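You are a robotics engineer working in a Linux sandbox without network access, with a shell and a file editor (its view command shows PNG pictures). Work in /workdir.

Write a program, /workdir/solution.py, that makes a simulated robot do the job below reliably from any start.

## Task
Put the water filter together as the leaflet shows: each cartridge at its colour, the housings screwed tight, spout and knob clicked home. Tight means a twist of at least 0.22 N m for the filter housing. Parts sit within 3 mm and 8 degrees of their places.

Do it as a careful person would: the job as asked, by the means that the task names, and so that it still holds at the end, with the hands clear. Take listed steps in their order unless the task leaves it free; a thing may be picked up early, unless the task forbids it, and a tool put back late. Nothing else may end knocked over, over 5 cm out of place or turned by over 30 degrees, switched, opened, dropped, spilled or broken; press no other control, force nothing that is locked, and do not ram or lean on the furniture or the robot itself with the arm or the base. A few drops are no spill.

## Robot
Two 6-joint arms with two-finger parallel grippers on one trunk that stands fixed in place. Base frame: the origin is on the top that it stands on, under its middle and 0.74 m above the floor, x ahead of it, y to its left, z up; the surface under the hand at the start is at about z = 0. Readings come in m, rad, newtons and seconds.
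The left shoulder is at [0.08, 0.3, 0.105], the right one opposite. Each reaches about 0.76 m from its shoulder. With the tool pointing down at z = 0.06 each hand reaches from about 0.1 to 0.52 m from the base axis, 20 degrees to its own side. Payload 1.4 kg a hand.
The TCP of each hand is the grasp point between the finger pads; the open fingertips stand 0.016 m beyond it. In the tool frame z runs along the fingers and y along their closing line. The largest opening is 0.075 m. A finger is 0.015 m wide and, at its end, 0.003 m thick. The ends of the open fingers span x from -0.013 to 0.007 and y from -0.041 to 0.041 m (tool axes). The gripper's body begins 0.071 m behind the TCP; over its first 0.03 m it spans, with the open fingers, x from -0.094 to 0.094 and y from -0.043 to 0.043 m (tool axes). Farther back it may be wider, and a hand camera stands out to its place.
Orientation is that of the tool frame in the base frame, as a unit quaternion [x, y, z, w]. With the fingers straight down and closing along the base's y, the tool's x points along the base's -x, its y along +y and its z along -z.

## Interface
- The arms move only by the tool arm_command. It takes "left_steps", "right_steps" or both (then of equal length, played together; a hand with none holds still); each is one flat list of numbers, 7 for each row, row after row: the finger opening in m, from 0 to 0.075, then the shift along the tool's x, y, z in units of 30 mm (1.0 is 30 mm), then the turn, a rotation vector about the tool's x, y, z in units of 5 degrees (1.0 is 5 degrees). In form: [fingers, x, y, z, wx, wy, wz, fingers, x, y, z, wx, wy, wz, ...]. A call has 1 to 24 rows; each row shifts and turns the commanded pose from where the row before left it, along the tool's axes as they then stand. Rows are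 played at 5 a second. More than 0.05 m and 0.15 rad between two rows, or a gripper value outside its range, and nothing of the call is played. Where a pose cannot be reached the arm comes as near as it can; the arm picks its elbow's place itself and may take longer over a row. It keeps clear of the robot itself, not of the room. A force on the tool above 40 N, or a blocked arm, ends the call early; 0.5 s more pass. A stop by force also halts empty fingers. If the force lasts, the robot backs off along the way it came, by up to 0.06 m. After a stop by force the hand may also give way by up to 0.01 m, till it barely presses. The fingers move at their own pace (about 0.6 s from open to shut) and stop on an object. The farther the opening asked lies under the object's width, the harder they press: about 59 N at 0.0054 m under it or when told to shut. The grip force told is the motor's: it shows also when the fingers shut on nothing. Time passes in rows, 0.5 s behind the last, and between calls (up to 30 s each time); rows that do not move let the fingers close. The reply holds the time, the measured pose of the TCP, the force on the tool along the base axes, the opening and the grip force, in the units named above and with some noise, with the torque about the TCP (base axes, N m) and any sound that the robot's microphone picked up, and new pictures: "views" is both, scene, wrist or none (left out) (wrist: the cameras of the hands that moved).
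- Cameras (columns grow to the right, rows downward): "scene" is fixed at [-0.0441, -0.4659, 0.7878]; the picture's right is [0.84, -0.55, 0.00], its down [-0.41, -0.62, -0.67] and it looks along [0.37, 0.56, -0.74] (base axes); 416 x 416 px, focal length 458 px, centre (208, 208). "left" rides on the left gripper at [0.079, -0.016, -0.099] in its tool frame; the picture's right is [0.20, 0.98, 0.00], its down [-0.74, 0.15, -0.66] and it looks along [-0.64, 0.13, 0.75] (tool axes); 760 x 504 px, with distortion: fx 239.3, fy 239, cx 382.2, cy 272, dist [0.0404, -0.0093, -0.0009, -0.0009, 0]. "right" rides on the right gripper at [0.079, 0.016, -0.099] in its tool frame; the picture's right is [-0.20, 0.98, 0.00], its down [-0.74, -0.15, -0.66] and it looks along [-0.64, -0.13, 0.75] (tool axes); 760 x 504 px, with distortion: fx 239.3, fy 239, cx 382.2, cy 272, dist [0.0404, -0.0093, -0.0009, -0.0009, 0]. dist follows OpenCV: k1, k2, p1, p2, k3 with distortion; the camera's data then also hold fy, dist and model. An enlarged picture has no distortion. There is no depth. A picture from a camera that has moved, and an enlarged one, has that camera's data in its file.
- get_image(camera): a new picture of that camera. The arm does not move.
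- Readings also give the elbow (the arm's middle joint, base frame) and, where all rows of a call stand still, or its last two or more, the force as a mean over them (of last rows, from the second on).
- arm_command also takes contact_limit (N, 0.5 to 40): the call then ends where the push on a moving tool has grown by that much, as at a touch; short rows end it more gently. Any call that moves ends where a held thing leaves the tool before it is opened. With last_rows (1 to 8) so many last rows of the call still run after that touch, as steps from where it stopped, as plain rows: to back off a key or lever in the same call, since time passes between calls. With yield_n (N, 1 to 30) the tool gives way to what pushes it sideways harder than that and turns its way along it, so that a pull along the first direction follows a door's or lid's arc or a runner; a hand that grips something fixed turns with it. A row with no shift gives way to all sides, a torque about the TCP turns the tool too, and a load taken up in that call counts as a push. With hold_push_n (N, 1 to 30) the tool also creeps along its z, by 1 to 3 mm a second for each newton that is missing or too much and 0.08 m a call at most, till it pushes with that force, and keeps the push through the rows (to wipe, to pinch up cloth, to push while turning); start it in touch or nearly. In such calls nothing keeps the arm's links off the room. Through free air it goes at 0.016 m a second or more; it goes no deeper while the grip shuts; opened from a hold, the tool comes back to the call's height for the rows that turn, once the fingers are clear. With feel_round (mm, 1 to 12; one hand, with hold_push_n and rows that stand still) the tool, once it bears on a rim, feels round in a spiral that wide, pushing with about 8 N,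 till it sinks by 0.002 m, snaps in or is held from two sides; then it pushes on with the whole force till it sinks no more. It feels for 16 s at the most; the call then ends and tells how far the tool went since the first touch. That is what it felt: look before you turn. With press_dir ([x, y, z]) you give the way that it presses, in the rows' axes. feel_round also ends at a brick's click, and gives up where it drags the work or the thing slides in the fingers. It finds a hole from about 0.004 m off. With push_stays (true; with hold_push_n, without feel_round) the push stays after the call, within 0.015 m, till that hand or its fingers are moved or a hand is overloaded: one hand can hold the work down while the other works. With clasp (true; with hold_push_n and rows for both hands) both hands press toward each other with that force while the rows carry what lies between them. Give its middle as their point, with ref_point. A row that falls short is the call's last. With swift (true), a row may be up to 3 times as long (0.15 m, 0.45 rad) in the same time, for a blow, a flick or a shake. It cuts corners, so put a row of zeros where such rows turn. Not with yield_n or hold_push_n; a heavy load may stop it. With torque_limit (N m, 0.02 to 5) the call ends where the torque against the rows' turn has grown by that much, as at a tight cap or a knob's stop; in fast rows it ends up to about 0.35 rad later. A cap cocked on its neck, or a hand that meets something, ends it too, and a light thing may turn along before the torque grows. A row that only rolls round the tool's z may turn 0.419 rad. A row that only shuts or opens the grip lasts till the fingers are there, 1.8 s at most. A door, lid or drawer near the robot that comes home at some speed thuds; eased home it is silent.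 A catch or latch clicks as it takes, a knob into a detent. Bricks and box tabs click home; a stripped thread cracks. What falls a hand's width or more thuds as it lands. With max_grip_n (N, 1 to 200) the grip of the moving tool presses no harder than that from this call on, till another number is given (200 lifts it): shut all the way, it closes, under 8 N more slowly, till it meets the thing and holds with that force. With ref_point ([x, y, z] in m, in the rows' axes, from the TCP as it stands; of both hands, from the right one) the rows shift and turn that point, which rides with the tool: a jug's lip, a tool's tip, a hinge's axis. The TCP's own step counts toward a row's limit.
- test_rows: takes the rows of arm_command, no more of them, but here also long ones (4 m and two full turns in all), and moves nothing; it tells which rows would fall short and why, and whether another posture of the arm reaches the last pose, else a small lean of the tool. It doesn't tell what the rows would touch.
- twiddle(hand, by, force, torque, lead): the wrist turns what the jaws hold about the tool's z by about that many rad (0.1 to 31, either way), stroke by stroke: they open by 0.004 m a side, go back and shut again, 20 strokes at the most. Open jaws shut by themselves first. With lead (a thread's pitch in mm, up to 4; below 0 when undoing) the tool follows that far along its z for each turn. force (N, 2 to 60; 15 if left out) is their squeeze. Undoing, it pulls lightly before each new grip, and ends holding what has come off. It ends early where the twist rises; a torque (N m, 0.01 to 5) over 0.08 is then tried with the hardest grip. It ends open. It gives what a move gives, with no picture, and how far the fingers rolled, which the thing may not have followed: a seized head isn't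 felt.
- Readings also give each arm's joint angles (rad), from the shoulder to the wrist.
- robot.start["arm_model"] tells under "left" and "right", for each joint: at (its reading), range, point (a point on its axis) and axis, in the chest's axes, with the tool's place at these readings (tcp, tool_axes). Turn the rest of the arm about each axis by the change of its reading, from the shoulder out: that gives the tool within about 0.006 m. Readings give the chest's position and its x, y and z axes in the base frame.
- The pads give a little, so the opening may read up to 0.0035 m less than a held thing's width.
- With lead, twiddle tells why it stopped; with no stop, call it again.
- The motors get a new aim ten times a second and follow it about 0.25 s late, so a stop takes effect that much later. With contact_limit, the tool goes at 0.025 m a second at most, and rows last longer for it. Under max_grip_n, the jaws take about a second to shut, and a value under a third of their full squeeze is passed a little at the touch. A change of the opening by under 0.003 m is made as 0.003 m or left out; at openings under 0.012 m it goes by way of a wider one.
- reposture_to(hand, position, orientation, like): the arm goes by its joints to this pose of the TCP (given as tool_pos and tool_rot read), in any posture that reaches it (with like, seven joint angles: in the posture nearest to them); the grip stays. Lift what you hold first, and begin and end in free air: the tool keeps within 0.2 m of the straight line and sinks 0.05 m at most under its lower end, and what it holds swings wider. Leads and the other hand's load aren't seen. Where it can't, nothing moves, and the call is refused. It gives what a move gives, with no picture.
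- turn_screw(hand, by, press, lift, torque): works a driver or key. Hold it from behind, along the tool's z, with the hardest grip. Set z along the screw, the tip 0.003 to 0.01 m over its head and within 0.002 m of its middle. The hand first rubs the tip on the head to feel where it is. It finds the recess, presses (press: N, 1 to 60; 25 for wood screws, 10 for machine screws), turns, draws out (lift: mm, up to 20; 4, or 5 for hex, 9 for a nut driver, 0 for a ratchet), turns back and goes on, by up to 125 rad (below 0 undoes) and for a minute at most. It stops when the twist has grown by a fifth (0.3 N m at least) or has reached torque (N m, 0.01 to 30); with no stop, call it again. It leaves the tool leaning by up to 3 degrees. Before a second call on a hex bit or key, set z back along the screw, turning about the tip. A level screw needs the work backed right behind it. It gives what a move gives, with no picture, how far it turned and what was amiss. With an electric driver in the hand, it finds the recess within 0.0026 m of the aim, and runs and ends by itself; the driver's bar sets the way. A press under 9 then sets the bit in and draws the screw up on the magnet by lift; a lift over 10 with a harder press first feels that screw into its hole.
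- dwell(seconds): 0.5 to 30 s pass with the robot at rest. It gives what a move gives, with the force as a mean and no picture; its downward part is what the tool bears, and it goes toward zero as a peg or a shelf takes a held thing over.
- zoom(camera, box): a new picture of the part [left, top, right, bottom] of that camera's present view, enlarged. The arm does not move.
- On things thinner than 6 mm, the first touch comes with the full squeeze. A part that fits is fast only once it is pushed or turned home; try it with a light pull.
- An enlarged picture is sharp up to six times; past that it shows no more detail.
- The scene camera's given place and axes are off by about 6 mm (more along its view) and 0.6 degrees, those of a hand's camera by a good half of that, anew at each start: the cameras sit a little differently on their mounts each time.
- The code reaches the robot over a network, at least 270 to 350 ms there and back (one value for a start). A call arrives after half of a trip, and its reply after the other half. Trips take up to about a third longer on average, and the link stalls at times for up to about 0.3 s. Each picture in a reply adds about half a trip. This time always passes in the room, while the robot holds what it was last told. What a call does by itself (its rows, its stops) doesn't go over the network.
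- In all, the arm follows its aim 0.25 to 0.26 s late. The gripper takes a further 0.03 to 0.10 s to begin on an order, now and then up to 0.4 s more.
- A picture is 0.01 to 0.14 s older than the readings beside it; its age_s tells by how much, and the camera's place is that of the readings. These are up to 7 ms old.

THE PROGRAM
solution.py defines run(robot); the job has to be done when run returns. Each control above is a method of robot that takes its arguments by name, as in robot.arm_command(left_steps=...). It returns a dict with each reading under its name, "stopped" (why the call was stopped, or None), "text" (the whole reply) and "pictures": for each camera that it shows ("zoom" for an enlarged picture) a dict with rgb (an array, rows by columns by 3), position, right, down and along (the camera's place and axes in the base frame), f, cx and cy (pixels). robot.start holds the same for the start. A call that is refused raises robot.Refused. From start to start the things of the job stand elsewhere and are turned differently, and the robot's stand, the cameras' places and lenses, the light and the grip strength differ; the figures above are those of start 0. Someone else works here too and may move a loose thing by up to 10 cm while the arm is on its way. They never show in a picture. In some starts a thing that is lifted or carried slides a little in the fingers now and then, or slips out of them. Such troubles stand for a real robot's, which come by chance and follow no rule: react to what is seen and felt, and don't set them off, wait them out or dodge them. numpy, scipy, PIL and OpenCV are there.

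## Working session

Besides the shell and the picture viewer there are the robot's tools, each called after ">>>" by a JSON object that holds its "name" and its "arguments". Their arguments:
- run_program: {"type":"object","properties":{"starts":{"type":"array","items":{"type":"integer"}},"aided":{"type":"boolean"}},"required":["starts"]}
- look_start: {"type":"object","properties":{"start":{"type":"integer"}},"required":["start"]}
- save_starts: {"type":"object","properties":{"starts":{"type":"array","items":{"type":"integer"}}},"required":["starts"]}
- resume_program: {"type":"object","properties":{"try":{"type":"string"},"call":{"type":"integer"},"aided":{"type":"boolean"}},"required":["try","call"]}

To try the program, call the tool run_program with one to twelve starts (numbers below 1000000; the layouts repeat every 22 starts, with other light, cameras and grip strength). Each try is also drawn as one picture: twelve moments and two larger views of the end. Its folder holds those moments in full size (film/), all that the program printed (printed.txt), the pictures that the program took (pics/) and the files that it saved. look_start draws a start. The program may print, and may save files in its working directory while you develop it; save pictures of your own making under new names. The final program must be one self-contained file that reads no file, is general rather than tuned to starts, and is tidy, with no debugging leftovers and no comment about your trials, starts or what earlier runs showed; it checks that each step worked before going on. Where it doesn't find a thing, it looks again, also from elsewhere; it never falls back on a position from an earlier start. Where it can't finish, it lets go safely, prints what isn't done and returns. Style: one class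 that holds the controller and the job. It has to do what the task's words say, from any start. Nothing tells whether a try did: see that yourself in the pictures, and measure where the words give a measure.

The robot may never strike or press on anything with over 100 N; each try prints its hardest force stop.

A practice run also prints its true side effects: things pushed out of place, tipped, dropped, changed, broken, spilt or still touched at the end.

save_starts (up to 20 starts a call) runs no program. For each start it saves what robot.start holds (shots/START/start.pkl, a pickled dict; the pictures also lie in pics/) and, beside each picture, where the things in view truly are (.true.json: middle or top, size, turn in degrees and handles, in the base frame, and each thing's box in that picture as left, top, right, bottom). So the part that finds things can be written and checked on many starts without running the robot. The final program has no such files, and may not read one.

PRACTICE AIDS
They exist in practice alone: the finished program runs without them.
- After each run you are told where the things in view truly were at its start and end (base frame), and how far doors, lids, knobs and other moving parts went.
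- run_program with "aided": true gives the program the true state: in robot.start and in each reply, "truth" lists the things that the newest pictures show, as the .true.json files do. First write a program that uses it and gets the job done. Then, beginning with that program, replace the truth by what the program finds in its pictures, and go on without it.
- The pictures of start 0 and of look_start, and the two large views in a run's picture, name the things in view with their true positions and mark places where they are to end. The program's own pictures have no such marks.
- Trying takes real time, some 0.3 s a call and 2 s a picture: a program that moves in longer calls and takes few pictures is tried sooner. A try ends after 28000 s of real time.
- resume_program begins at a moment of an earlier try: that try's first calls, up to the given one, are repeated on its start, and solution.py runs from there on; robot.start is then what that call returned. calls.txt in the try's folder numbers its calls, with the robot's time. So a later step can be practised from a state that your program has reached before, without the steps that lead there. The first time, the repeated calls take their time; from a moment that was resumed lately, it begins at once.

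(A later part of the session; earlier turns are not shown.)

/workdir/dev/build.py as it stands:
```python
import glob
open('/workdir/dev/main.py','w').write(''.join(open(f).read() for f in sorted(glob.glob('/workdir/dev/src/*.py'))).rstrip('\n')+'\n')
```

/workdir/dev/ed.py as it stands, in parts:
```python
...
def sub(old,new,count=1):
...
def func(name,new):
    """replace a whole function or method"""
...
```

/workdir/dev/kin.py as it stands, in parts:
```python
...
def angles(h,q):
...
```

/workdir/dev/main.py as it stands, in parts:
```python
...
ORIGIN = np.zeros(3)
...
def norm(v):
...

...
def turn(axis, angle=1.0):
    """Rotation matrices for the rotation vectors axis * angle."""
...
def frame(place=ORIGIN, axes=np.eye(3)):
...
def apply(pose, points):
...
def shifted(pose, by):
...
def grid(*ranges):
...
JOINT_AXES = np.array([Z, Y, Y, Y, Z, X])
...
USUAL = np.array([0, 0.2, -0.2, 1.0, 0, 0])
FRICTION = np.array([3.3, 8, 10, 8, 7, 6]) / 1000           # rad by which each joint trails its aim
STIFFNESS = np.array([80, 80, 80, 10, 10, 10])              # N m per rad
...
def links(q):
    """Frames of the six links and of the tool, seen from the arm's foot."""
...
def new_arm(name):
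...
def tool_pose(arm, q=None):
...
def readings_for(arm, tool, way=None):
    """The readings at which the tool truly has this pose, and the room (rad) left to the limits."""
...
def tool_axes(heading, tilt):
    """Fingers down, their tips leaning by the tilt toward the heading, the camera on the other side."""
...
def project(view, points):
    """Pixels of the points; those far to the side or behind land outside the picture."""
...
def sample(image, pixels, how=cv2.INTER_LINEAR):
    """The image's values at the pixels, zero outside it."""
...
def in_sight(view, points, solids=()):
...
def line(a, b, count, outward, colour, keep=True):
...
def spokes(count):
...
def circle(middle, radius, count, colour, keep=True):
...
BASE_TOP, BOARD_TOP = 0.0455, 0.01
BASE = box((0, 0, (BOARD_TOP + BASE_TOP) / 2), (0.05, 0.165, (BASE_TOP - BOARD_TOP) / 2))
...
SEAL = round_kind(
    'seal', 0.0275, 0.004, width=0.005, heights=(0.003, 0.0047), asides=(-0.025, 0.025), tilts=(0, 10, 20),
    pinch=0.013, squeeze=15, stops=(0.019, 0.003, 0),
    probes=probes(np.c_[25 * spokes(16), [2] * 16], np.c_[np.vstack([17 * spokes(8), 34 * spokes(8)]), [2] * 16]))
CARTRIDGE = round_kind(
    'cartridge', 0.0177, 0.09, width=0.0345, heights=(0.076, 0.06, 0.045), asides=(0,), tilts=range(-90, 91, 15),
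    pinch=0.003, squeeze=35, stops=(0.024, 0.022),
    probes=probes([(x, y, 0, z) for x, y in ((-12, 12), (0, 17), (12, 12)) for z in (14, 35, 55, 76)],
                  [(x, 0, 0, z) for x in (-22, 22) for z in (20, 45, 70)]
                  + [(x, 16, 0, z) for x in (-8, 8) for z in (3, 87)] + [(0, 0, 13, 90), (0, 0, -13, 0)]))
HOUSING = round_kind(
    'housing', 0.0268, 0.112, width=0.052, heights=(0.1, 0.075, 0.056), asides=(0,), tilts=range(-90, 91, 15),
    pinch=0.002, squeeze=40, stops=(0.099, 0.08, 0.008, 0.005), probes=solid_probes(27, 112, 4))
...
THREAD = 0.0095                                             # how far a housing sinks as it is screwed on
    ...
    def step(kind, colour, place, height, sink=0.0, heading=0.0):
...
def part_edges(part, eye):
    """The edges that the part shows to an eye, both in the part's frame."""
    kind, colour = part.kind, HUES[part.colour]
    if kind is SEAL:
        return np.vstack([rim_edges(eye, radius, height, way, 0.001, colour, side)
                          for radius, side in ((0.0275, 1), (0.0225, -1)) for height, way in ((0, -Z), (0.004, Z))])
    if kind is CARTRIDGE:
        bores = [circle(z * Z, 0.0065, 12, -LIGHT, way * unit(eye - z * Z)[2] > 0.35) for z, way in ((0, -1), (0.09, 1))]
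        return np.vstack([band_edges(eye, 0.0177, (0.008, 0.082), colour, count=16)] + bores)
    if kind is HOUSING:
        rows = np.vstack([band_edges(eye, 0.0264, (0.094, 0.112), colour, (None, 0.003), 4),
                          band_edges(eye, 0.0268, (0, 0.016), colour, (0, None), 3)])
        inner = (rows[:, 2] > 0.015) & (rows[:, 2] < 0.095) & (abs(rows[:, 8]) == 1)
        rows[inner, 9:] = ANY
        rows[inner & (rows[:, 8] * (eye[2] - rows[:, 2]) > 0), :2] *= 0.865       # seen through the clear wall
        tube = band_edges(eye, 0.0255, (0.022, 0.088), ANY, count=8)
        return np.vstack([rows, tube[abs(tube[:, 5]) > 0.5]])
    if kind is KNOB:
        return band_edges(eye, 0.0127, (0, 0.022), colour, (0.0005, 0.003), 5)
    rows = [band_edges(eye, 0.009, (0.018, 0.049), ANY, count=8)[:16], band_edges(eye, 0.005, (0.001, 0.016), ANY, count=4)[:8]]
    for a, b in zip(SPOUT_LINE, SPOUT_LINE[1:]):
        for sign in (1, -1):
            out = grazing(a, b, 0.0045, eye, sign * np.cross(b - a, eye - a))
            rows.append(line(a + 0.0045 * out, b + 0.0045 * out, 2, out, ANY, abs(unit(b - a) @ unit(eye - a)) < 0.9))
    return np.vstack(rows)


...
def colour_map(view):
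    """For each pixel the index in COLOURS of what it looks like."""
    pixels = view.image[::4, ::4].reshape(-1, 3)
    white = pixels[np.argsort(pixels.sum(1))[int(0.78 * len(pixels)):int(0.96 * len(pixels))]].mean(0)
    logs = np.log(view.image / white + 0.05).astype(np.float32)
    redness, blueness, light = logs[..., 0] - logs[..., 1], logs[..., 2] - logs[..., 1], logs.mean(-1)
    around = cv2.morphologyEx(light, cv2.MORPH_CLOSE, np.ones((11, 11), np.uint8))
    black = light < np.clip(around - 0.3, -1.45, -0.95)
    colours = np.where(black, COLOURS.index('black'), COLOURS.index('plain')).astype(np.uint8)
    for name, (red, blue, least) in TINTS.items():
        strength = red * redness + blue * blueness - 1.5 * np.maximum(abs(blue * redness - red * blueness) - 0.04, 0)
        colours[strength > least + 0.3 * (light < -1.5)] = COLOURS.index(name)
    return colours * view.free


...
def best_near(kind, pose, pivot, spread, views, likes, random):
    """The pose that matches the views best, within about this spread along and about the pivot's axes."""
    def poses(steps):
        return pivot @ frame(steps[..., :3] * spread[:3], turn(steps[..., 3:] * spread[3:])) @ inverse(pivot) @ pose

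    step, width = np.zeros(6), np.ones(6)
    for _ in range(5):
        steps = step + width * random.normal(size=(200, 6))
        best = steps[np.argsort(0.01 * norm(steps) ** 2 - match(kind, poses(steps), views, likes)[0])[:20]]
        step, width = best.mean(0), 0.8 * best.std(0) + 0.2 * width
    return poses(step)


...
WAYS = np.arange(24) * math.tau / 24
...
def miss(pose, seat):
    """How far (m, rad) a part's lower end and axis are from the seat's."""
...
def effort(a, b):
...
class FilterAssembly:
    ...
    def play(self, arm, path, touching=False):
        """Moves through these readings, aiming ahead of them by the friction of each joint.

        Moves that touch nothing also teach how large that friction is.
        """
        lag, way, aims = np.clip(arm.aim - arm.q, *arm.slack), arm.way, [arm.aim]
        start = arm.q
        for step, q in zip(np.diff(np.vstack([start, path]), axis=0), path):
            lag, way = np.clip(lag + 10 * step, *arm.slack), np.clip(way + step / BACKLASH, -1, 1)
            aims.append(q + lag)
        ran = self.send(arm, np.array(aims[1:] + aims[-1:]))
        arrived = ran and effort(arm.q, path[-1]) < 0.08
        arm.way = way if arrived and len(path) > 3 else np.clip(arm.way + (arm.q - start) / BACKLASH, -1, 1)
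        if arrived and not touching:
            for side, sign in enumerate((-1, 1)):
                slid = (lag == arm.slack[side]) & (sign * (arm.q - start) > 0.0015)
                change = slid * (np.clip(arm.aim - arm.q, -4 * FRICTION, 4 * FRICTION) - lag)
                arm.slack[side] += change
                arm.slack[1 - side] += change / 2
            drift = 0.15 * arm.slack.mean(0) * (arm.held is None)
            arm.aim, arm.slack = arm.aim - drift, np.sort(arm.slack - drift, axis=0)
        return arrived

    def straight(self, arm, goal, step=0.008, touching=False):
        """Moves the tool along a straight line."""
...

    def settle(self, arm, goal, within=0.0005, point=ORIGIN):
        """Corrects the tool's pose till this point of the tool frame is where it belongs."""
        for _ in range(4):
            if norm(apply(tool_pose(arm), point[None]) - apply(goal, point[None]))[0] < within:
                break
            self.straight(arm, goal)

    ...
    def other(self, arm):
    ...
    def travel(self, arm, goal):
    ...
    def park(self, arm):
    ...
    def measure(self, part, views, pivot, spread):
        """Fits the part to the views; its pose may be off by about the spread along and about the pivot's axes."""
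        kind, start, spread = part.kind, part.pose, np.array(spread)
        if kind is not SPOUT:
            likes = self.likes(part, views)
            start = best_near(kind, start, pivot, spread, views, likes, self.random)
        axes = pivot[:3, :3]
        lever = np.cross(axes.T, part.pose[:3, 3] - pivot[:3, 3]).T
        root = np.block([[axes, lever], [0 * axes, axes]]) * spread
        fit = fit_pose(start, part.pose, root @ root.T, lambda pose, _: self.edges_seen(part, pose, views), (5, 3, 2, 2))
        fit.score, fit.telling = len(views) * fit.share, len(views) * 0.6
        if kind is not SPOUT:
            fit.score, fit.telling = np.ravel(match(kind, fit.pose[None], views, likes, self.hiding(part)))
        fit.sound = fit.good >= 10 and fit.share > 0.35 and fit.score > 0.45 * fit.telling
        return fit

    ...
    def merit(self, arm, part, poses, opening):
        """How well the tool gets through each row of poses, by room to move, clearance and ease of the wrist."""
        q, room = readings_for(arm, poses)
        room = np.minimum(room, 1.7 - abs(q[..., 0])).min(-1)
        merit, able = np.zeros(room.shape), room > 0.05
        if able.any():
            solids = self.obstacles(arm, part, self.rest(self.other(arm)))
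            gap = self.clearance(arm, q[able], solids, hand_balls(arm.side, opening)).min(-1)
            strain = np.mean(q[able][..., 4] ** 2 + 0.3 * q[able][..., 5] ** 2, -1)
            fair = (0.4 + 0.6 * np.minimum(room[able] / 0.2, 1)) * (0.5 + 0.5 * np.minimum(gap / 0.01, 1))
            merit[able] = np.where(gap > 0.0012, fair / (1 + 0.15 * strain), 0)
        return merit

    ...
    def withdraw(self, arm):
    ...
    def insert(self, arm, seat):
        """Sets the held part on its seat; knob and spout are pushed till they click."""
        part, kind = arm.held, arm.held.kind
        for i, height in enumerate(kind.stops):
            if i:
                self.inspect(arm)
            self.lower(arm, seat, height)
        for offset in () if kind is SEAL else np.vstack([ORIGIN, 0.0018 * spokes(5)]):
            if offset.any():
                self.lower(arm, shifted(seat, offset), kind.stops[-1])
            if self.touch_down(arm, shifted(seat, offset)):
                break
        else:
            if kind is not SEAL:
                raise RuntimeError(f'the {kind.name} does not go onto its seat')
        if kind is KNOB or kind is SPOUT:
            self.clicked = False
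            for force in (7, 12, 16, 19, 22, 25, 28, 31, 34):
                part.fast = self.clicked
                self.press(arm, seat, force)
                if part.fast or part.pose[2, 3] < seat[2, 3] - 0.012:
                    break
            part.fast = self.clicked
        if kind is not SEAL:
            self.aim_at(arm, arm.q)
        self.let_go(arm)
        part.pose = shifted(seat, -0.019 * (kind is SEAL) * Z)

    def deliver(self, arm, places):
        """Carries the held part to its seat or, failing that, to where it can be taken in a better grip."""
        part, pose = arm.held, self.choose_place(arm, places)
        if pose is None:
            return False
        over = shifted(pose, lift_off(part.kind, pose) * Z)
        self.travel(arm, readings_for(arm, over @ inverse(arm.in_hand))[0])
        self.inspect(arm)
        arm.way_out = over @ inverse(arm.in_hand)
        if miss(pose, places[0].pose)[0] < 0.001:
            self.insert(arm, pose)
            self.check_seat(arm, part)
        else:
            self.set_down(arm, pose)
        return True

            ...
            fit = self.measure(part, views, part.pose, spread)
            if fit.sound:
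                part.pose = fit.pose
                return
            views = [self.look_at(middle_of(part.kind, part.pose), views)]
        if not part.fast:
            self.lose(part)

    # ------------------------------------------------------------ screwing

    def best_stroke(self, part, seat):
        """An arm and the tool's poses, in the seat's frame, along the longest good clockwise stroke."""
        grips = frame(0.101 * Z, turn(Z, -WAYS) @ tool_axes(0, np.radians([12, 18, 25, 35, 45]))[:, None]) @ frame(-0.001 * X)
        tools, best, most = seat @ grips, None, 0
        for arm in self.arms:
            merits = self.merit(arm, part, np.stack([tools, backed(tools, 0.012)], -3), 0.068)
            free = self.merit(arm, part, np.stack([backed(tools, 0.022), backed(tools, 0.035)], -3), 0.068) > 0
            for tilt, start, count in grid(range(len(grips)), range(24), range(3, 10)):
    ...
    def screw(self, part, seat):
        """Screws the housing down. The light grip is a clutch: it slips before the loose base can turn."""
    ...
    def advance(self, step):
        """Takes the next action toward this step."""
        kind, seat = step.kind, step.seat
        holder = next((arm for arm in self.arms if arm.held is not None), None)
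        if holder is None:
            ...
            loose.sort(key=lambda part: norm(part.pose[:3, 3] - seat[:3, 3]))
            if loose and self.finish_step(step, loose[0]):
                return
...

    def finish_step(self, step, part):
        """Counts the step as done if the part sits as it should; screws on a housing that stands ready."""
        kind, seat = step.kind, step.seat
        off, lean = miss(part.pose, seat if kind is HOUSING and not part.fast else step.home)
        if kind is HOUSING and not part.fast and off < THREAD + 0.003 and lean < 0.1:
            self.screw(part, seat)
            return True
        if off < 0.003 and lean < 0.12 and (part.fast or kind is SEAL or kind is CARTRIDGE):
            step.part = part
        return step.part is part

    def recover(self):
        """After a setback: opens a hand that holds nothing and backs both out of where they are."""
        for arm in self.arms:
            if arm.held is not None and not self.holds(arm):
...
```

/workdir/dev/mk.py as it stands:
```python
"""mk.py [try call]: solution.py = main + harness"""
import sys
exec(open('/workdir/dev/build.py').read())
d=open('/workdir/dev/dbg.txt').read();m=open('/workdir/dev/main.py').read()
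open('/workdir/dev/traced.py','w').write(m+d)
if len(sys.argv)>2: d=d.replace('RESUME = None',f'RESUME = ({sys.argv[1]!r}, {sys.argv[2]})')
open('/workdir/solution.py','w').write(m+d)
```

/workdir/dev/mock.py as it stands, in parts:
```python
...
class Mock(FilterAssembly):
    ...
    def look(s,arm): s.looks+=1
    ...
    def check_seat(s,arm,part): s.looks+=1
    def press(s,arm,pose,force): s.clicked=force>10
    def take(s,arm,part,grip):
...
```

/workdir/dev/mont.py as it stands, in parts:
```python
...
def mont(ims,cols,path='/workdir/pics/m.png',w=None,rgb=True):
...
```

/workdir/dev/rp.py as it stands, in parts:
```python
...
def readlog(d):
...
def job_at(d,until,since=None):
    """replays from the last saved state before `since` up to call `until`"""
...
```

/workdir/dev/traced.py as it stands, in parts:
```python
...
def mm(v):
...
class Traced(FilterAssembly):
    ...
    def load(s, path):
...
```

```bash
cd /workdir/dev; cat > a.py <<'EOF'
from rp import *
o=pickle.load(open('/workdir/runs/029_start0/steps.pkl','rb'))
for r in o[:16]: print(mm(r[3]-r[4]),mm(r[5]),r[6])
ims=[]
for k in range(6):
    im=np.full((400,500,3),255,np.uint8);P=lambda x,y:(int(250+x*5),int(200-y*8))
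    for g in range(-50,51,10): cv2.line(im,P(g,-25),P(g,25),(220,)*3);cv2.line(im,P(-50,g),P(50,g),(220,)*3)
    cv2.line(im,P(-25,-25),P(25,25),(0,0,0));cv2.line(im,P(-50,0),P(50,0),(0,0,0))
    for rows,a0,q0,a1,q1,_,_ in o: cv2.circle(im,P(1000*(a1-q0)[k],1000*(a1-q1)[k]),3,{1:(255,0,0),2:(0,150,0),4:(0,0,255)}[rows],-1)
    ims.append(im)
mont(ims,3)
EOF
python a.py
```

```text
[-4.2  7.6 12.2 -5.6  2.8 -5.9] [418.7 293.3  93.6] [-0.4, 0.9, 0.5]
[-3.9  8.  11.4 -5.1  2.8 -5.7] [418.6 293.2  93.5] [-1.4, 0.9, 0.5]
[-3.6  8.  11.3 -5.1  2.7 -5.4] [418.6 293.1  93.5] [-0.2, 0.1, 1.5]
[-3.7  8.4 10.5 -4.6  2.8 -5.4] [418.5 293.1  93.4] [-0.5, -0.4, 0.9]
[-3.4  8.4 10.1 -4.2  2.7 -5.1] [418.5 293.   93.3] [-0.6, 0.3, 1.1]
[-3.4  8.7  9.2 -3.7  2.7 -5.1] [418.4 293.   93.2] [-1.6, 1.3, 0.0]
[-4.1  7.6  9.4 -4.2  4.1 -5.7] [418.3 293.   92.9] [-0.6, 0.6, 1.2]
[-3.8  7.6  9.3 -4.2  4.1 -5.5] [418.3 292.9  92.9] [-1.1, 0.4, 0.7]
[-3.8  7.9  8.5 -3.7  4.1 -5.5] [418.2 292.9  92.8] [-0.4, 0.3, 1.3]
[-3.5  7.9  8.1 -3.3  4.1 -5.2] [418.2 292.8  92.7] [-0.2, 0.4, 1.1]
[-3.6  8.   7.6 -2.9  4.1 -6.7] [418.1 292.8  92.6] [-0.9, 0.1, 0.7]
[-3.6  8.   7.6 -2.9  4.1 -6.7] [418.1 292.8  92.6] [-0.6, 1.2, 0.4]
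[-3.3  8.   7.2 -2.5  4.1 -6.4] [418.1 292.7  92.5] [-1.0, 0.2, 0.2]
[-3.2  5.8  9.8 -5.8  3.9 -6.3] [418.  292.7  92.4] [-0.5, 0.7, -0.1]
[-2.1  6.2 12.  -9.6  8.3 -2.8] [419.9 294.8  89. ] [-0.1, 0.6, 0.5]
[-8.4  3.2 11.6  0.4  0.8 -0.9] [417.9 293.   88.7] [-0.5, 0.2, 0.9]
```

View /workdir/pics/m.png

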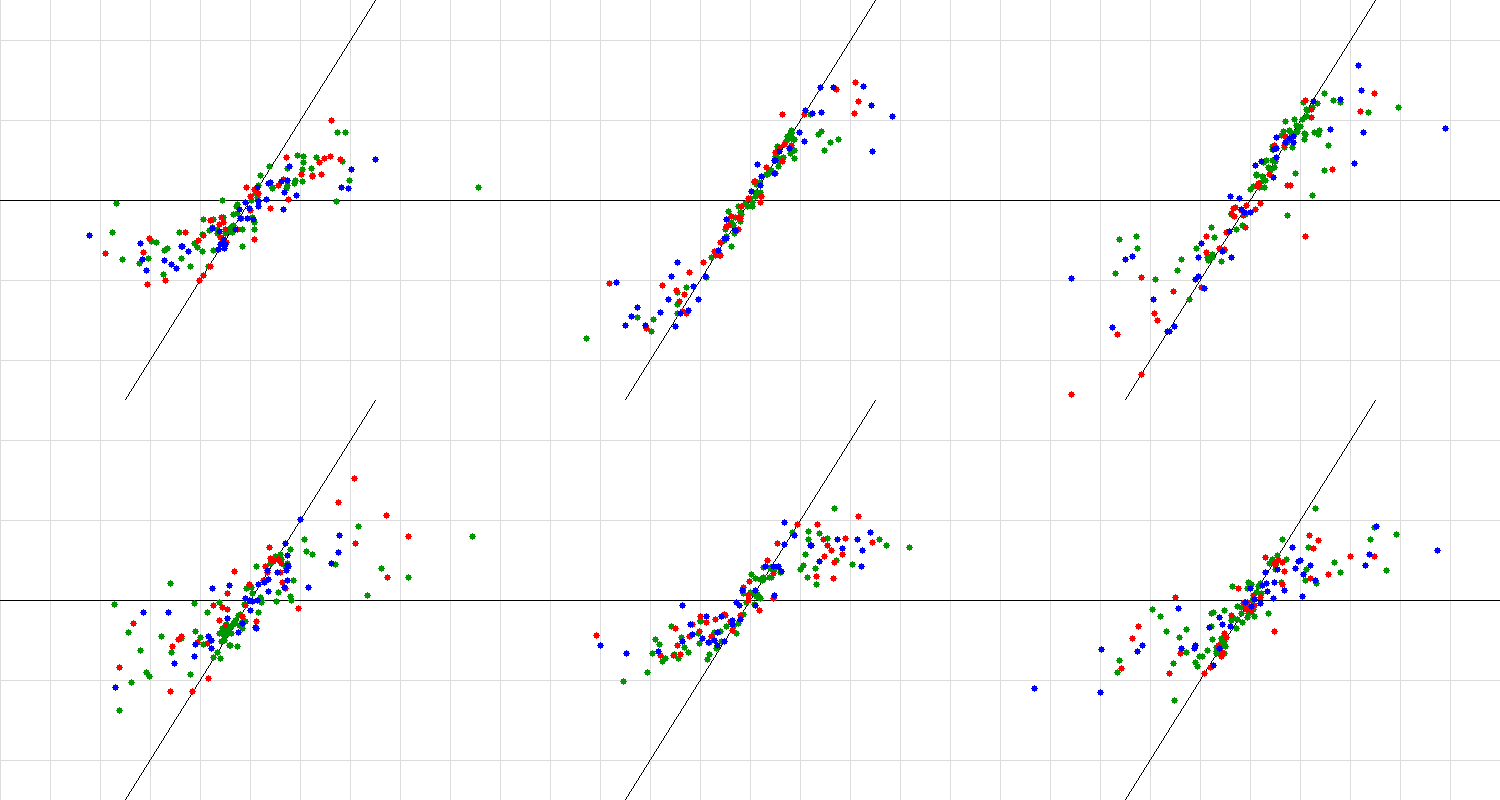

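```bash
cd /workdir/dev; cat > a.py <<'EOF'
from rp import *
import kin
o=pickle.load(open('/workdir/runs/029_start0/steps.pkl','rb'));log=readlog('029_start0')
R=[r for n,(name,k,r) in log.items()][-161:]
Q=np.array([kin.angles('left',r['left_joint angles']) for r in R]);a=new_arm('left')
E=(a.told_foot@links(Q)[:,6])[:,:3,3]-[r['left_tool_pos'] for r in R];print(mm(E.mean(0)),(E.std(0)*1000).round(2))
print(mm((Q[1:]-[r[4] for r in o]).mean(0)),mm((Q[1:]-[r[4] for r in o]).std(0)))
for d in ('028_start0','028_start5'):
  for h in ('left','right'):
    l=readlog(d);RR=[r for n,(name,k,r) in l.items() if h+'_steps' in k];a=new_arm(h)
    q=np.array([kin.angles(h,r[h+'_joint angles']) for r in RR]);E=(a.told_foot@links(q)[:,6])[:,:3,3]-[r[h+'_tool_pos'] for r in RR];print(d,h,mm(E.mean(0)),(E.std(0)*1000).round(2),mm(abs(E).max(0)))
ims=[]
for k in range(6):
    im=np.full((400,500,3),255,np.uint8);P=lambda x,y:(int(250+x*5),int(200-y*8))
    for g in range(-50,51,10): cv2.line(im,P(g,-25),P(g,25),(220,)*3);cv2.line(im,P(-50,g),P(50,g),(220,)*3)
    cv2.line(im,P(-25,-25),P(25,25),(0,0,0));cv2.line(im,P(-50,0),P(50,0),(0,0,0))
    for (rows,a0,_,a1,_,_,_),q0,q1 in zip(o,Q,Q[1:]): cv2.circle(im,P(1000*(a1-q0)[k],1000*(a1-q1)[k]),3,{1:(255,0,0),2:(0,150,0),4:(0,0,255)}[rows],-1)
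    ims.append(im)
mont(ims,3)
EOF
python a.py
```

```text
[-0.   0.   0.1] [0.24 0.24 0.28]
[ 0.  -0.  -0.2  0.3  0.   0.1] [0.8 1.  1.4 1.3 1.  1. ]
028_start0 left [ 0. -0. -0.] [0.24 0.24 0.26] [0.7 0.8 0.8]
028_start0 right [-0.1  0.  -0. ] [0.18 0.23 0.25] [0.5 0.5 0.5]
028_start5 left [-0. -0. -0.] [0.23 0.2  0.25] [0.6 0.5 0.7]
028_start5 right [-0.  -0.1 -0.1] [0.2  0.15 0.29] [0.4 0.4 0.8]
```

View /workdir/pics/m.png

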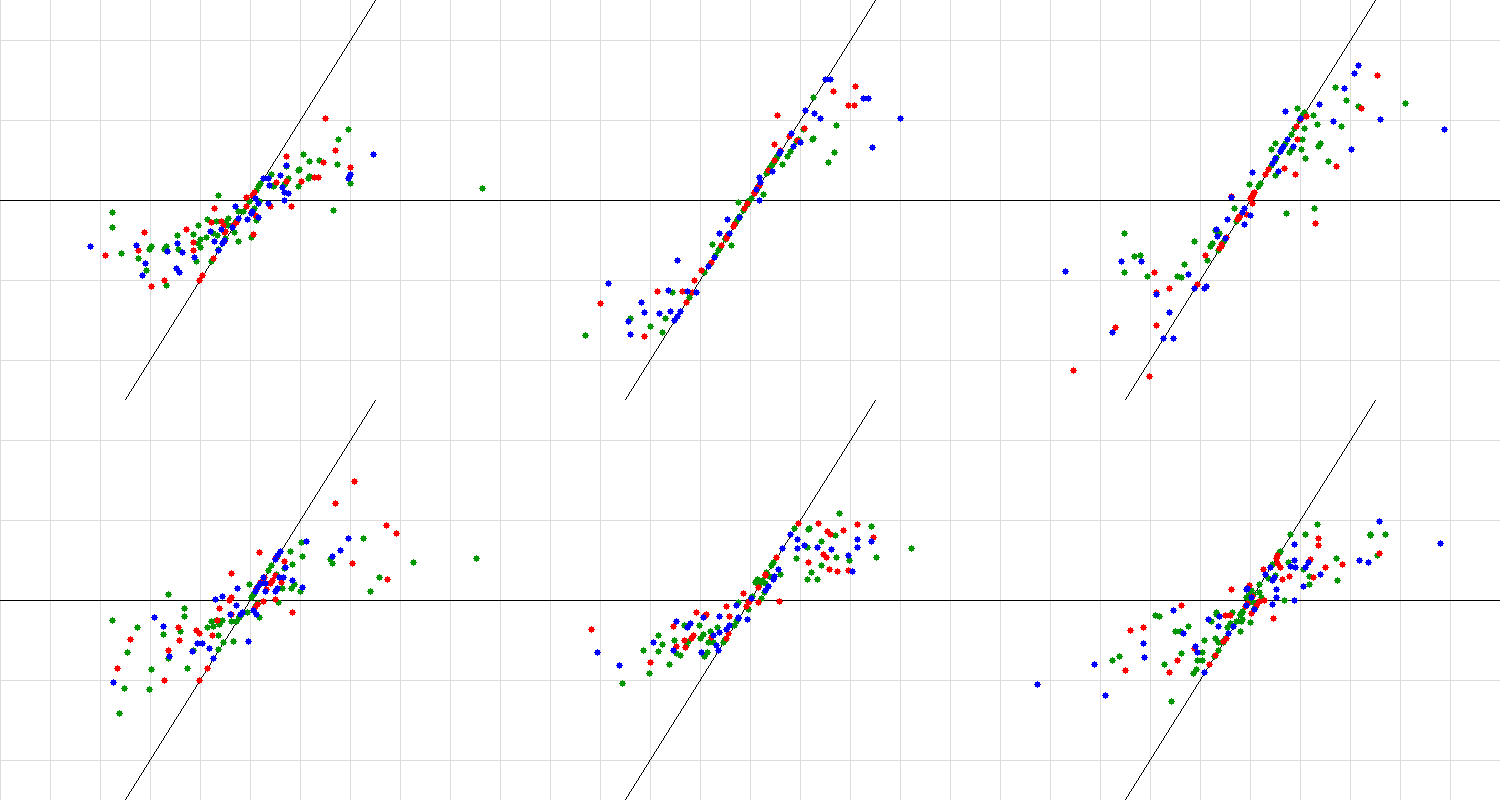

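```bash
cd /workdir/dev; cat > a.py <<'EOF'
from rp import *
import kin
o=pickle.load(open('/workdir/runs/029_start0/steps.pkl','rb'));log=readlog('029_start0')
R=[r for n,(name,k,r) in log.items()][-161:]
Q=np.array([kin.angles('left',r['left_joint angles']) for r in R]);a=new_arm('left')
Q[1:]=.6*Q[1:]+.4*np.array([r[4] for r in o])
T=[]
for q,r in zip(Q[1:],R[1:]):
    fr=links(q);ax=(fr[:6,:3,:3]@JOINT_AXES[:,:,None])[...,0];J=np.hstack([np.cross(ax,fr[6,:3,3]-fr[:6,:3,3]),ax]);T.append(-J@np.r_[r['left_force'],r['left_ft_torque']]/STIFFNESS)
T=np.array(T);A=np.array([r[3] for r in o]);lag=A-Q[1:];dem=A-Q[:-1]
for k in range(6):
    s=dem[:,k]>.011;t=dem[:,k]<-.011
    print(k,np.polyfit(lag[:,k],T[:,k],1),'slid+',mm([lag[s,k].mean(),lag[s,k].std(),T[s,k].mean(),T[s,k].std()]),round(np.corrcoef(lag[s,k],T[s,k])[0,1],2),'slid-',mm([lag[t,k].mean(),lag[t,k].std(),T[t,k].mean(),T[t,k].std()]),round(np.corrcoef(lag[t,k],T[t,k])[0,1],2))
# residual against the play model, and what explains it
dA=np.array([r[3]-r[1] for r in o])
for k in range(6):
    best=min(((np.std(lag[:,k]-np.clip(dem[:,k],lo,hi)),lo,hi) for lo in np.arange(-.02,0,.001) for hi in np.arange(0,.02,.001)))
    res=lag[:,k]-np.clip(dem[:,k],*best[1:]);M=np.c_[dA,Q[1:]-Q[1:].mean(0),np.ones(160)];c=np.linalg.lstsq(M,res,rcond=None)[0]
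    print(k,mm(best),mm(np.std(res-M@c)),c[:6].round(2),c[6:12].round(2))
EOF
python a.py
```

```text
0 [0.4605 0.0008] slid+ [4.2 2.4 2.4 2.6] 0.26 slid- [-6.6  2.1 -2.8  2.5] 0.06
1 [0.0324 0.0001] slid+ [10.7  2.8 -1.8  4.5] 0.03 slid- [-13.2   2.2  -0.3   4.9] -0.01
2 [ 0.6184 -0.0007] slid+ [9.7 4.3 6.9 6.3] -0.24 slid- [-11.7   4.7 -11.5   6.8] -0.0
3 [0.4357 0.0011] slid+ [ 6.6  3.5 -6.3 58.5] 0.17 slid- [-6.   3.6 -0.2 46. ] 0.09
4 [ 0.3832 -0.0004] slid+ [ 6.4  2.1  2.1 11.4] -0.09 slid- [-5.7  1.8 -0.4  8.8] 0.21
5 [0.2144 0.0004] slid+ [5.7 2.3 2.1 9.4] -0.28 slid- [-6.2  3.2 -2.3  9.2] -0.17
0 [ 2.1 -5.   4. ] 1.9 [ 0.02  0.   -0.02 -0.   -0.02  0.01] [-0.06 -0.08 -0.    0.01  0.02 -0.03]
1 [  1.6 -14.   11. ] 1.4 [-0.01 -0.02  0.    0.02 -0.    0.  ] [ 0.01 -0.05  0.06 -0.02  0.02 -0.02]
2 [  3. -12.   9.] 2.4 [-0.03 -0.02  0.02 -0.02  0.    0.01] [ 0.05  0.03 -0.15  0.13 -0.03 -0.01]
3 [ 2.7 -5.   5. ] 2.5 [ 0.01  0.02 -0.02  0.02 -0.01  0.  ] [-0.03 -0.06  0.08 -0.08  0.07 -0.02]
4 [ 1.7 -5.   7. ] 1.7 [-0.   -0.   -0.    0.01 -0.02 -0.01] [ 0.02 -0.02  0.03 -0.01  0.02 -0.  ]
5 [ 2.3 -6.   5. ] 2.1 [-0.01 -0.   -0.03 -0.01 -0.04  0.  ] [-0.03 -0.08 -0.01 -0.01  0.06 -0.04]
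```

```bash
cd /workdir/dev; cat > a.py <<'EOF'
from tool import *
rs=np.random.default_rng(0);q0=np.array([.09,.41,.02,1.1,0,-1.5])
fr=links(q0);ax=(fr[:6,:3,:3]@JOINT_AXES[:,:,None])[...,0];J=np.hstack([np.cross(ax,fr[6,:3,3]-fr[:6,:3,3]),ax]).T
NOM=np.array([4.5,11,10,5.5,6,5.5])/1000
def trial(learn,share,gain,mode,within,n,soft=10):
    F=NOM*rs.uniform(.75,1.3,6);off=rs.normal(size=6)*.002;slack=np.array([-NOM,NOM])*share;out=[];cnt=0
    q=rs.normal(size=6)*.05;aim=q.copy()
    def go(goal):
        nonlocal q,aim
        seen=q+np.array([.8,1,1.4,1.3,1,1])*rs.normal(size=6)*.0007
        lag=np.clip(np.clip(aim-seen,*slack)+soft*(goal-seen),*slack);aim=goal+lag
        a=aim+off+rs.normal(size=6)*np.array([2,1.8,2.8,2.7,1.8,2.3])/1000;old=q;q=a-np.clip(a-q,-F,F)
        for side,sign in enumerate((-1,1)):
            slid=(lag==slack[side])&(sign*(q-old)>.0015);ch=learn*slid*(aim-q-lag);slack[side]+=ch;slack[1-side]+=ch/2
    for rep in range(8):
        goal=rs.normal(size=6)*.05;go(goal)
        for k in range(n):
            e=J@(goal-q)
            if norm(e[:3])<within: break
            cnt+=1
            if mode==0: go(q+gain*(goal-q))
            else:
                W=np.diag([1,1,1,mode,mode,mode]);best=None
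                for S in SUBS:
                    A=W@J[:,S];d=np.linalg.solve(A.T@A+1e-6*np.eye(len(S)),A.T@W@e);c=norm(W@e-A@d)**2+np.sum(J[:3,S]**2)*.002**2
                    if best is None or c<best[0]: best=c,S,d
                d=np.zeros(6);d[best[1]]=best[2];go(q+gain*d)
        out.append(norm((J@(goal-q))[:3]))
    return out[2:],cnt/8
import itertools
SUBS=[list(s) for k in (1,2,3) for s in itertools.combinations(range(5),k)]
for cfg in [(1,1,1,0,.0005,0),(.2,1,1,0,.0005,0),(1,1,1,0,.0005,4),(.2,1,1,0,.0005,4),(.2,1,1,0,.0009,4),(.2,1,.6,0,.0009,4),(.2,1,.6,0,.0009,4,3),(.2,1,.6,0,.0009,4,1.5),(.2,1,1,0,.0009,4,1.5),(.2,1,1,0,.0009,4,.7),(0,.8,1,0,.0009,4,1.5),(0,1,.7,0,.0009,4,1.5),(.2,1,.7,0,.0007,6,1.5),(.2,1,.7,.08,.0009,4,10),(.2,1,1,.08,.0009,4,2)]:
    R=[trial(*cfg) for _ in range(150)];E=np.concatenate([r[0] for r in R])
    print(cfg,'rms',mm(np.sqrt(np.mean(E**2))),'p95',mm(np.percentile(E,95)),'p99',mm(np.percentile(E,99)),'calls',round(np.mean([r[1] for r in R]),1))
EOF
python a.py
```

```text
(1, 1, 1, 0, 0.0005, 0) rms 2.3 p95 3.9 p99 4.8 calls 0.0
(0.2, 1, 1, 0, 0.0005, 0) rms 2.0 p95 3.4 p99 4.3 calls 0.0
(1, 1, 1, 0, 0.0005, 4) rms 1.1 p95 2.1 p99 2.6 calls 3.6
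(0.2, 1, 1, 0, 0.0005, 4) rms 1.0 p95 2.0 p99 2.8 calls 3.4
(0.2, 1, 1, 0, 0.0009, 4) rms 0.8 p95 1.5 p99 2.1 calls 2.2
(0.2, 1, 0.6, 0, 0.0009, 4) rms 1.0 p95 1.9 p99 2.6 calls 2.6
(0.2, 1, 0.6, 0, 0.0009, 4, 3) rms 1.1 p95 2.1 p99 2.8 calls 2.8
(0.2, 1, 0.6, 0, 0.0009, 4, 1.5) rms 1.2 p95 2.1 p99 2.7 calls 2.9
(0.2, 1, 1, 0, 0.0009, 4, 1.5) rms 1.0 p95 1.8 p99 2.4 calls 2.5
(0.2, 1, 1, 0, 0.0009, 4, 0.7) rms 1.2 p95 2.0 p99 2.9 calls 2.9
(0, 0.8, 1, 0, 0.0009, 4, 1.5) rms 1.4 p95 2.5 p99 3.2 calls 3.2
(0, 1, 0.7, 0, 0.0009, 4, 1.5) rms 1.6 p95 2.8 p99 3.7 calls 3.3
(0.2, 1, 0.7, 0, 0.0007, 6, 1.5) rms 0.9 p95 1.7 p99 2.2 calls 4.4
(0.2, 1, 0.7, 0.08, 0.0009, 4, 10) rms 0.9 p95 1.8 p99 2.8 calls 2.3
(0.2, 1, 1, 0.08, 0.0009, 4, 2) rms 0.8 p95 1.4 p99 2.1 calls 2.1
```

```bash
cd /workdir/dev; cat > a.py <<'EOF'
from rp import *
import io,contextlib
for d,spans in (('028_start0',[(0,43),(43,69),(69,71),(71,91),(91,94),(94,104)]),('028_start5',[(43,75),(75,76),(76,84)])):
  for a,b in spans:
    with contextlib.redirect_stdout(io.StringIO()): j=job_at(d,b,a)
    for n,v in j.views.items():
        if not hasattr(v,'tool'): continue
        px=v.image[::4,::4].reshape(-1,3);white=px[np.argsort(px.sum(1))[int(.78*len(px)):int(.96*len(px))]].mean(0)
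        out=[]
        for P in (grid((-.02,.035),np.linspace(-.15,.15,12),[BASE_TOP]),grid(np.linspace(-.08,.23,12),np.linspace(-.34,.34,20),[.01]),grid(np.linspace(-.25,-.12,5),np.linspace(-.34,.34,20),[0]),
                  np.vstack([c+.025*spokes(12) for c in ((.135,.195,.023),(.135,.011,.023))]),np.array([.05,.275,0])+grid([0],[0],np.linspace(.03,.08,6))):
            ok=in_sight(v,P,[BASE] if P[0,2]<.04 else []);val=sample(v.image,project(v,P[ok])) if ok.sum()>2 else None
            out.append('-' if val is None else np.median(val,0).round().astype(int))
        print(d[-1],n,v.arm.name[0],'white',white.round().astype(int),'base',out[0],'board',out[1],'table',out[2],'seal',out[3],'cart',out[4])
EOF
python a.py
```

```text
0 7 l white [193 201 207] base [191 199 207] board [ 91 104 108] table - seal [30 34 37] cart -
0 9 l white [186 194 203] base [129 136 141] board [60 68 71] table - seal [28 32 34] cart [13 14 16]
0 11 l white [205 213 222] base [173 183 190] board [ 87  99 102] table [159 164 168] seal [35 42 45] cart [212 205 170]
0 14 l white [208 216 224] base [183 191 198] board [ 89 101 103] table [162 167 169] seal [30 34 36] cart [22 24 27]
0 17 l white [194 202 210] base [181 190 196] board [ 83  95 100] table [163 169 173] seal [37 43 44] cart -
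0 19 l white [211 218 227] base [177 186 194] board [ 89 101 105] table [168 173 177] seal [39 45 48] cart [166 154  94]
0 21 l white [220 229 238] base [172 181 188] board [ 91 103 109] table - seal [49 55 58] cart -
0 24 r white [174 178 183] base [142 148 151] board [61 71 72] table - seal [30 34 35] cart [10 11 12]
0 27 r white [179 183 188] base [133 139 142] board [62 73 76] table [143 148 158] seal [27 31 32] cart [7 8 9]
0 30 r white [196 199 199] base [182 188 192] board [82 94 95] table [170 174 175] seal [47 51 53] cart -
0 33 r white [204 208 213] base [153 159 162] board [63 80 88] table - seal [54 60 61] cart [14 16 18]
0 36 r white [158 159 161] base [137 141 145] board [63 71 73] table [124 127 128] seal [25 29 29] cart [7 8 9]
0 39 r white [205 210 215] base [173 179 184] board [80 89 87] table [162 164 164] seal [45 50 51] cart [17 18 21]
0 41 r white [204 209 214] base [159 165 169] board [73 85 90] table [157 160 161] seal [48 54 55] cart [16 18 21]
0 46 l white [200 207 212] base [175 183 191] board [ 91 103 105] table [183 189 193] seal [34 37 40] cart -
0 71 l white [211 217 222] base [191 200 208] board [ 96 110 111] table [198 205 209] seal [36 38 43] cart [196 205 213]
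0 74 l white [178 183 186] base [148 156 162] board [82 93 95] table [161 166 170] seal [30 32 34] cart -
0 76 l white [191 199 207] base [153 161 170] board [80 91 94] table - seal [35 39 42] cart -
0 78 l white [219 227 234] base [167 174 181] board [ 86  98 100] table - seal [34 38 41] cart [39 42 46]
0 81 l white [192 198 207] base [130 137 143] board [74 84 86] table [190 196 202] seal [31 33 38] cart [11 13 15]
0 94 l white [181 187 191] base [156 165 174] board [80 91 92] table [170 176 179] seal [31 34 37] cart -
0 97 l white [205 213 223] base [178 185 193] board [ 85  97 103] table - seal [33 36 40] cart -
0 100 l white [205 212 220] base - board [ 94 107 108] table - seal [34 37 41] cart [14 16 18]
0 102 l white [226 234 240] base [177 185 192] board [ 95 107 109] table - seal [30 34 37] cart [17 19 21]
5 46 l white [199 198 191] base [171 173 171] board [74 81 78] table [187 185 178] seal [33 33 33] cart -
5 56 l white [225 224 216] base [190 190 185] board [ 82  88 101] table [213 210 201] seal [38 38 39] cart -
5 59 l white [214 213 208] base [175 176 170] board [81 86 80] table [223 223 215] seal [24 26 25] cart [93 94 90]
5 65 l white [229 228 222] base [184 186 181] board [85 89 82] table [241 240 233] seal [27 29 27] cart [134 131 116]
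5 77 l white [213 212 211] base [153 154 150] board [ 98 104  98] table [222 221 216] seal [37 36 37] cart -
5 80 l white [234 233 230] base [186 188 185] board [110 118 111] table [242 241 236] seal [36 37 36] cart -
5 82 l white [212 211 205] base - board [ 93 100  94] table - seal [33 34 33] cart [168 168 164]
5 84 l white [225 224 223] base [138 138 135] board [104 110 104] table [233 233 227] seal [38 39 38] cart -
```

```bash
cd /workdir/dev; cat > e.py <<'EOF'
from ed import *
sub("FRICTION = np.array([3.3, 8, 10, 8, 7, 6]) / 1000           #","FRICTION = np.array([4.5, 11, 10, 6, 6, 5.5]) / 1000        #")
sub("change = slid * (np.clip","change = 0.3 * slid * (np.clip")
sub("def settle(self, arm, goal, within=0.0005, point=ORIGIN):","def settle(self, arm, goal, within=0.0009, point=ORIGIN):")
sub("""        for _ in range(4):
            if norm(apply(tool_pose""","""        for _ in range(5):
            if norm(apply(tool_pose""")
sub("heights=(0.003, 0.0047), asides","heights=(0.0015,), asides")
sub("""        if kind is SEAL:
            self.straight(arm, shifted(tool_pose(arm), -0.001 * Z), touching=True)
""","")
sub("""            strain = np.mean""","""            gap += 0.0035 * (part.kind is SEAL)             # so thin that the fingertips may touch what it lies on
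            strain = np.mean""")
sub("np.ones((11, 11), np.uint8))\n    black = light < np.clip(around - 0.3, -1.45, -0.95)","np.ones((17, 17), np.uint8))\n    black = light < np.clip(around - 0.3, -1.4, -0.95)")
sub("fit.sound = fit.good >= 10 and fit.share > 0.35 and fit.score > 0.45 * fit.telling","fit.sound = fit.good >= 10 and fit.share > 0.35 and fit.score >= max(1.25 - 2 * fit.share, 0) * fit.telling")
func('finish_step','''
    def finish_step(self, step, part):
        """Fastens a part that is on its seat, and counts the step as done once the part is home."""
        kind, (off, lean) = step.kind, miss(part.pose, step.home)
        if kind is SEAL and not part.fast and off < 0.016:
            self.tamp(part, step.home)
        elif kind is HOUSING and not part.fast and off < THREAD + 0.004 and lean < 0.1:
            self.screw(part, step.seat)
        elif off < 0.003 and lean < 0.12 and (part.fast or kind is CARTRIDGE):
            step.part = part
        else:
            return False
        return True
''')
sub("""    # ------------------------------------------------------------ screwing
""",'''    def tamp(self, part, home):
        """Presses a seal down its neck with a fingertip on each side."""
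        axes = turn(Z, WAYS) @ tool_axes(0, np.radians([0, 10, 20]))[:, None]
        tools = (home @ frame(0.002 * Z, axes) @ frame((-0.0015, 0, -0.016))).reshape(-1, 4, 4)
        poses = np.stack([shifted(tools, height * Z) for height in (0, 0.02, 0.05)], 1)
        merits = [self.merit(arm, part, poses, 0.048) / (3 + effort(readings_for(arm, tools)[0], arm.q)) for arm in self.arms]
        if not np.any(merits):
            raise RuntimeError('no room to press the seal down')
        side, best = np.unravel_index(np.argmax(merits * self.random.uniform(0.8, 1, len(tools))), np.shape(merits))
        arm, (low, near, high) = self.arms[side], poses[best]
        self.park(self.other(arm))
        arm.opening = 0.048
        self.travel(arm, readings_for(arm, high)[0])
        self.look(arm)
        arm.way_out = high
        self.straight(arm, near)
        self.settle(arm, near)
        self.straight(arm, low, 0.004, touching=True)
        self.withdraw(arm)
        part.pose = home
        self.check_seat(arm, part)
        part.fast = part.pose is not None and miss(part.pose, home)[0] < 0.002

    # ------------------------------------------------------------ screwing
''')
sub("""            self.insert(arm, pose)
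            self.check_seat(arm, part)
""","""            self.insert(arm, pose)
            if part.kind is not SEAL:
                self.check_seat(arm, part)
""")
sub("part.pose = shifted(seat, -0.019 * (kind is SEAL) * Z)","part.pose = shifted(seat, -0.01 * (kind is SEAL) * Z)")
EOF
python e.py; python mk.py; sed -i 's/    def press(s,arm,pose,force): s.clicked=force>10/&/' mock.py; timeout 200 python mock.py 1 0
```

```text
The filter is put together.
0 12s sim 816 calls 322 looks 73 seL0 seL0 seL10 caL15 caL15 caL15 hoL30 [l18x105] hoR45 [l18x105] ho_R60 [l25x120] knL-15 spR40
```

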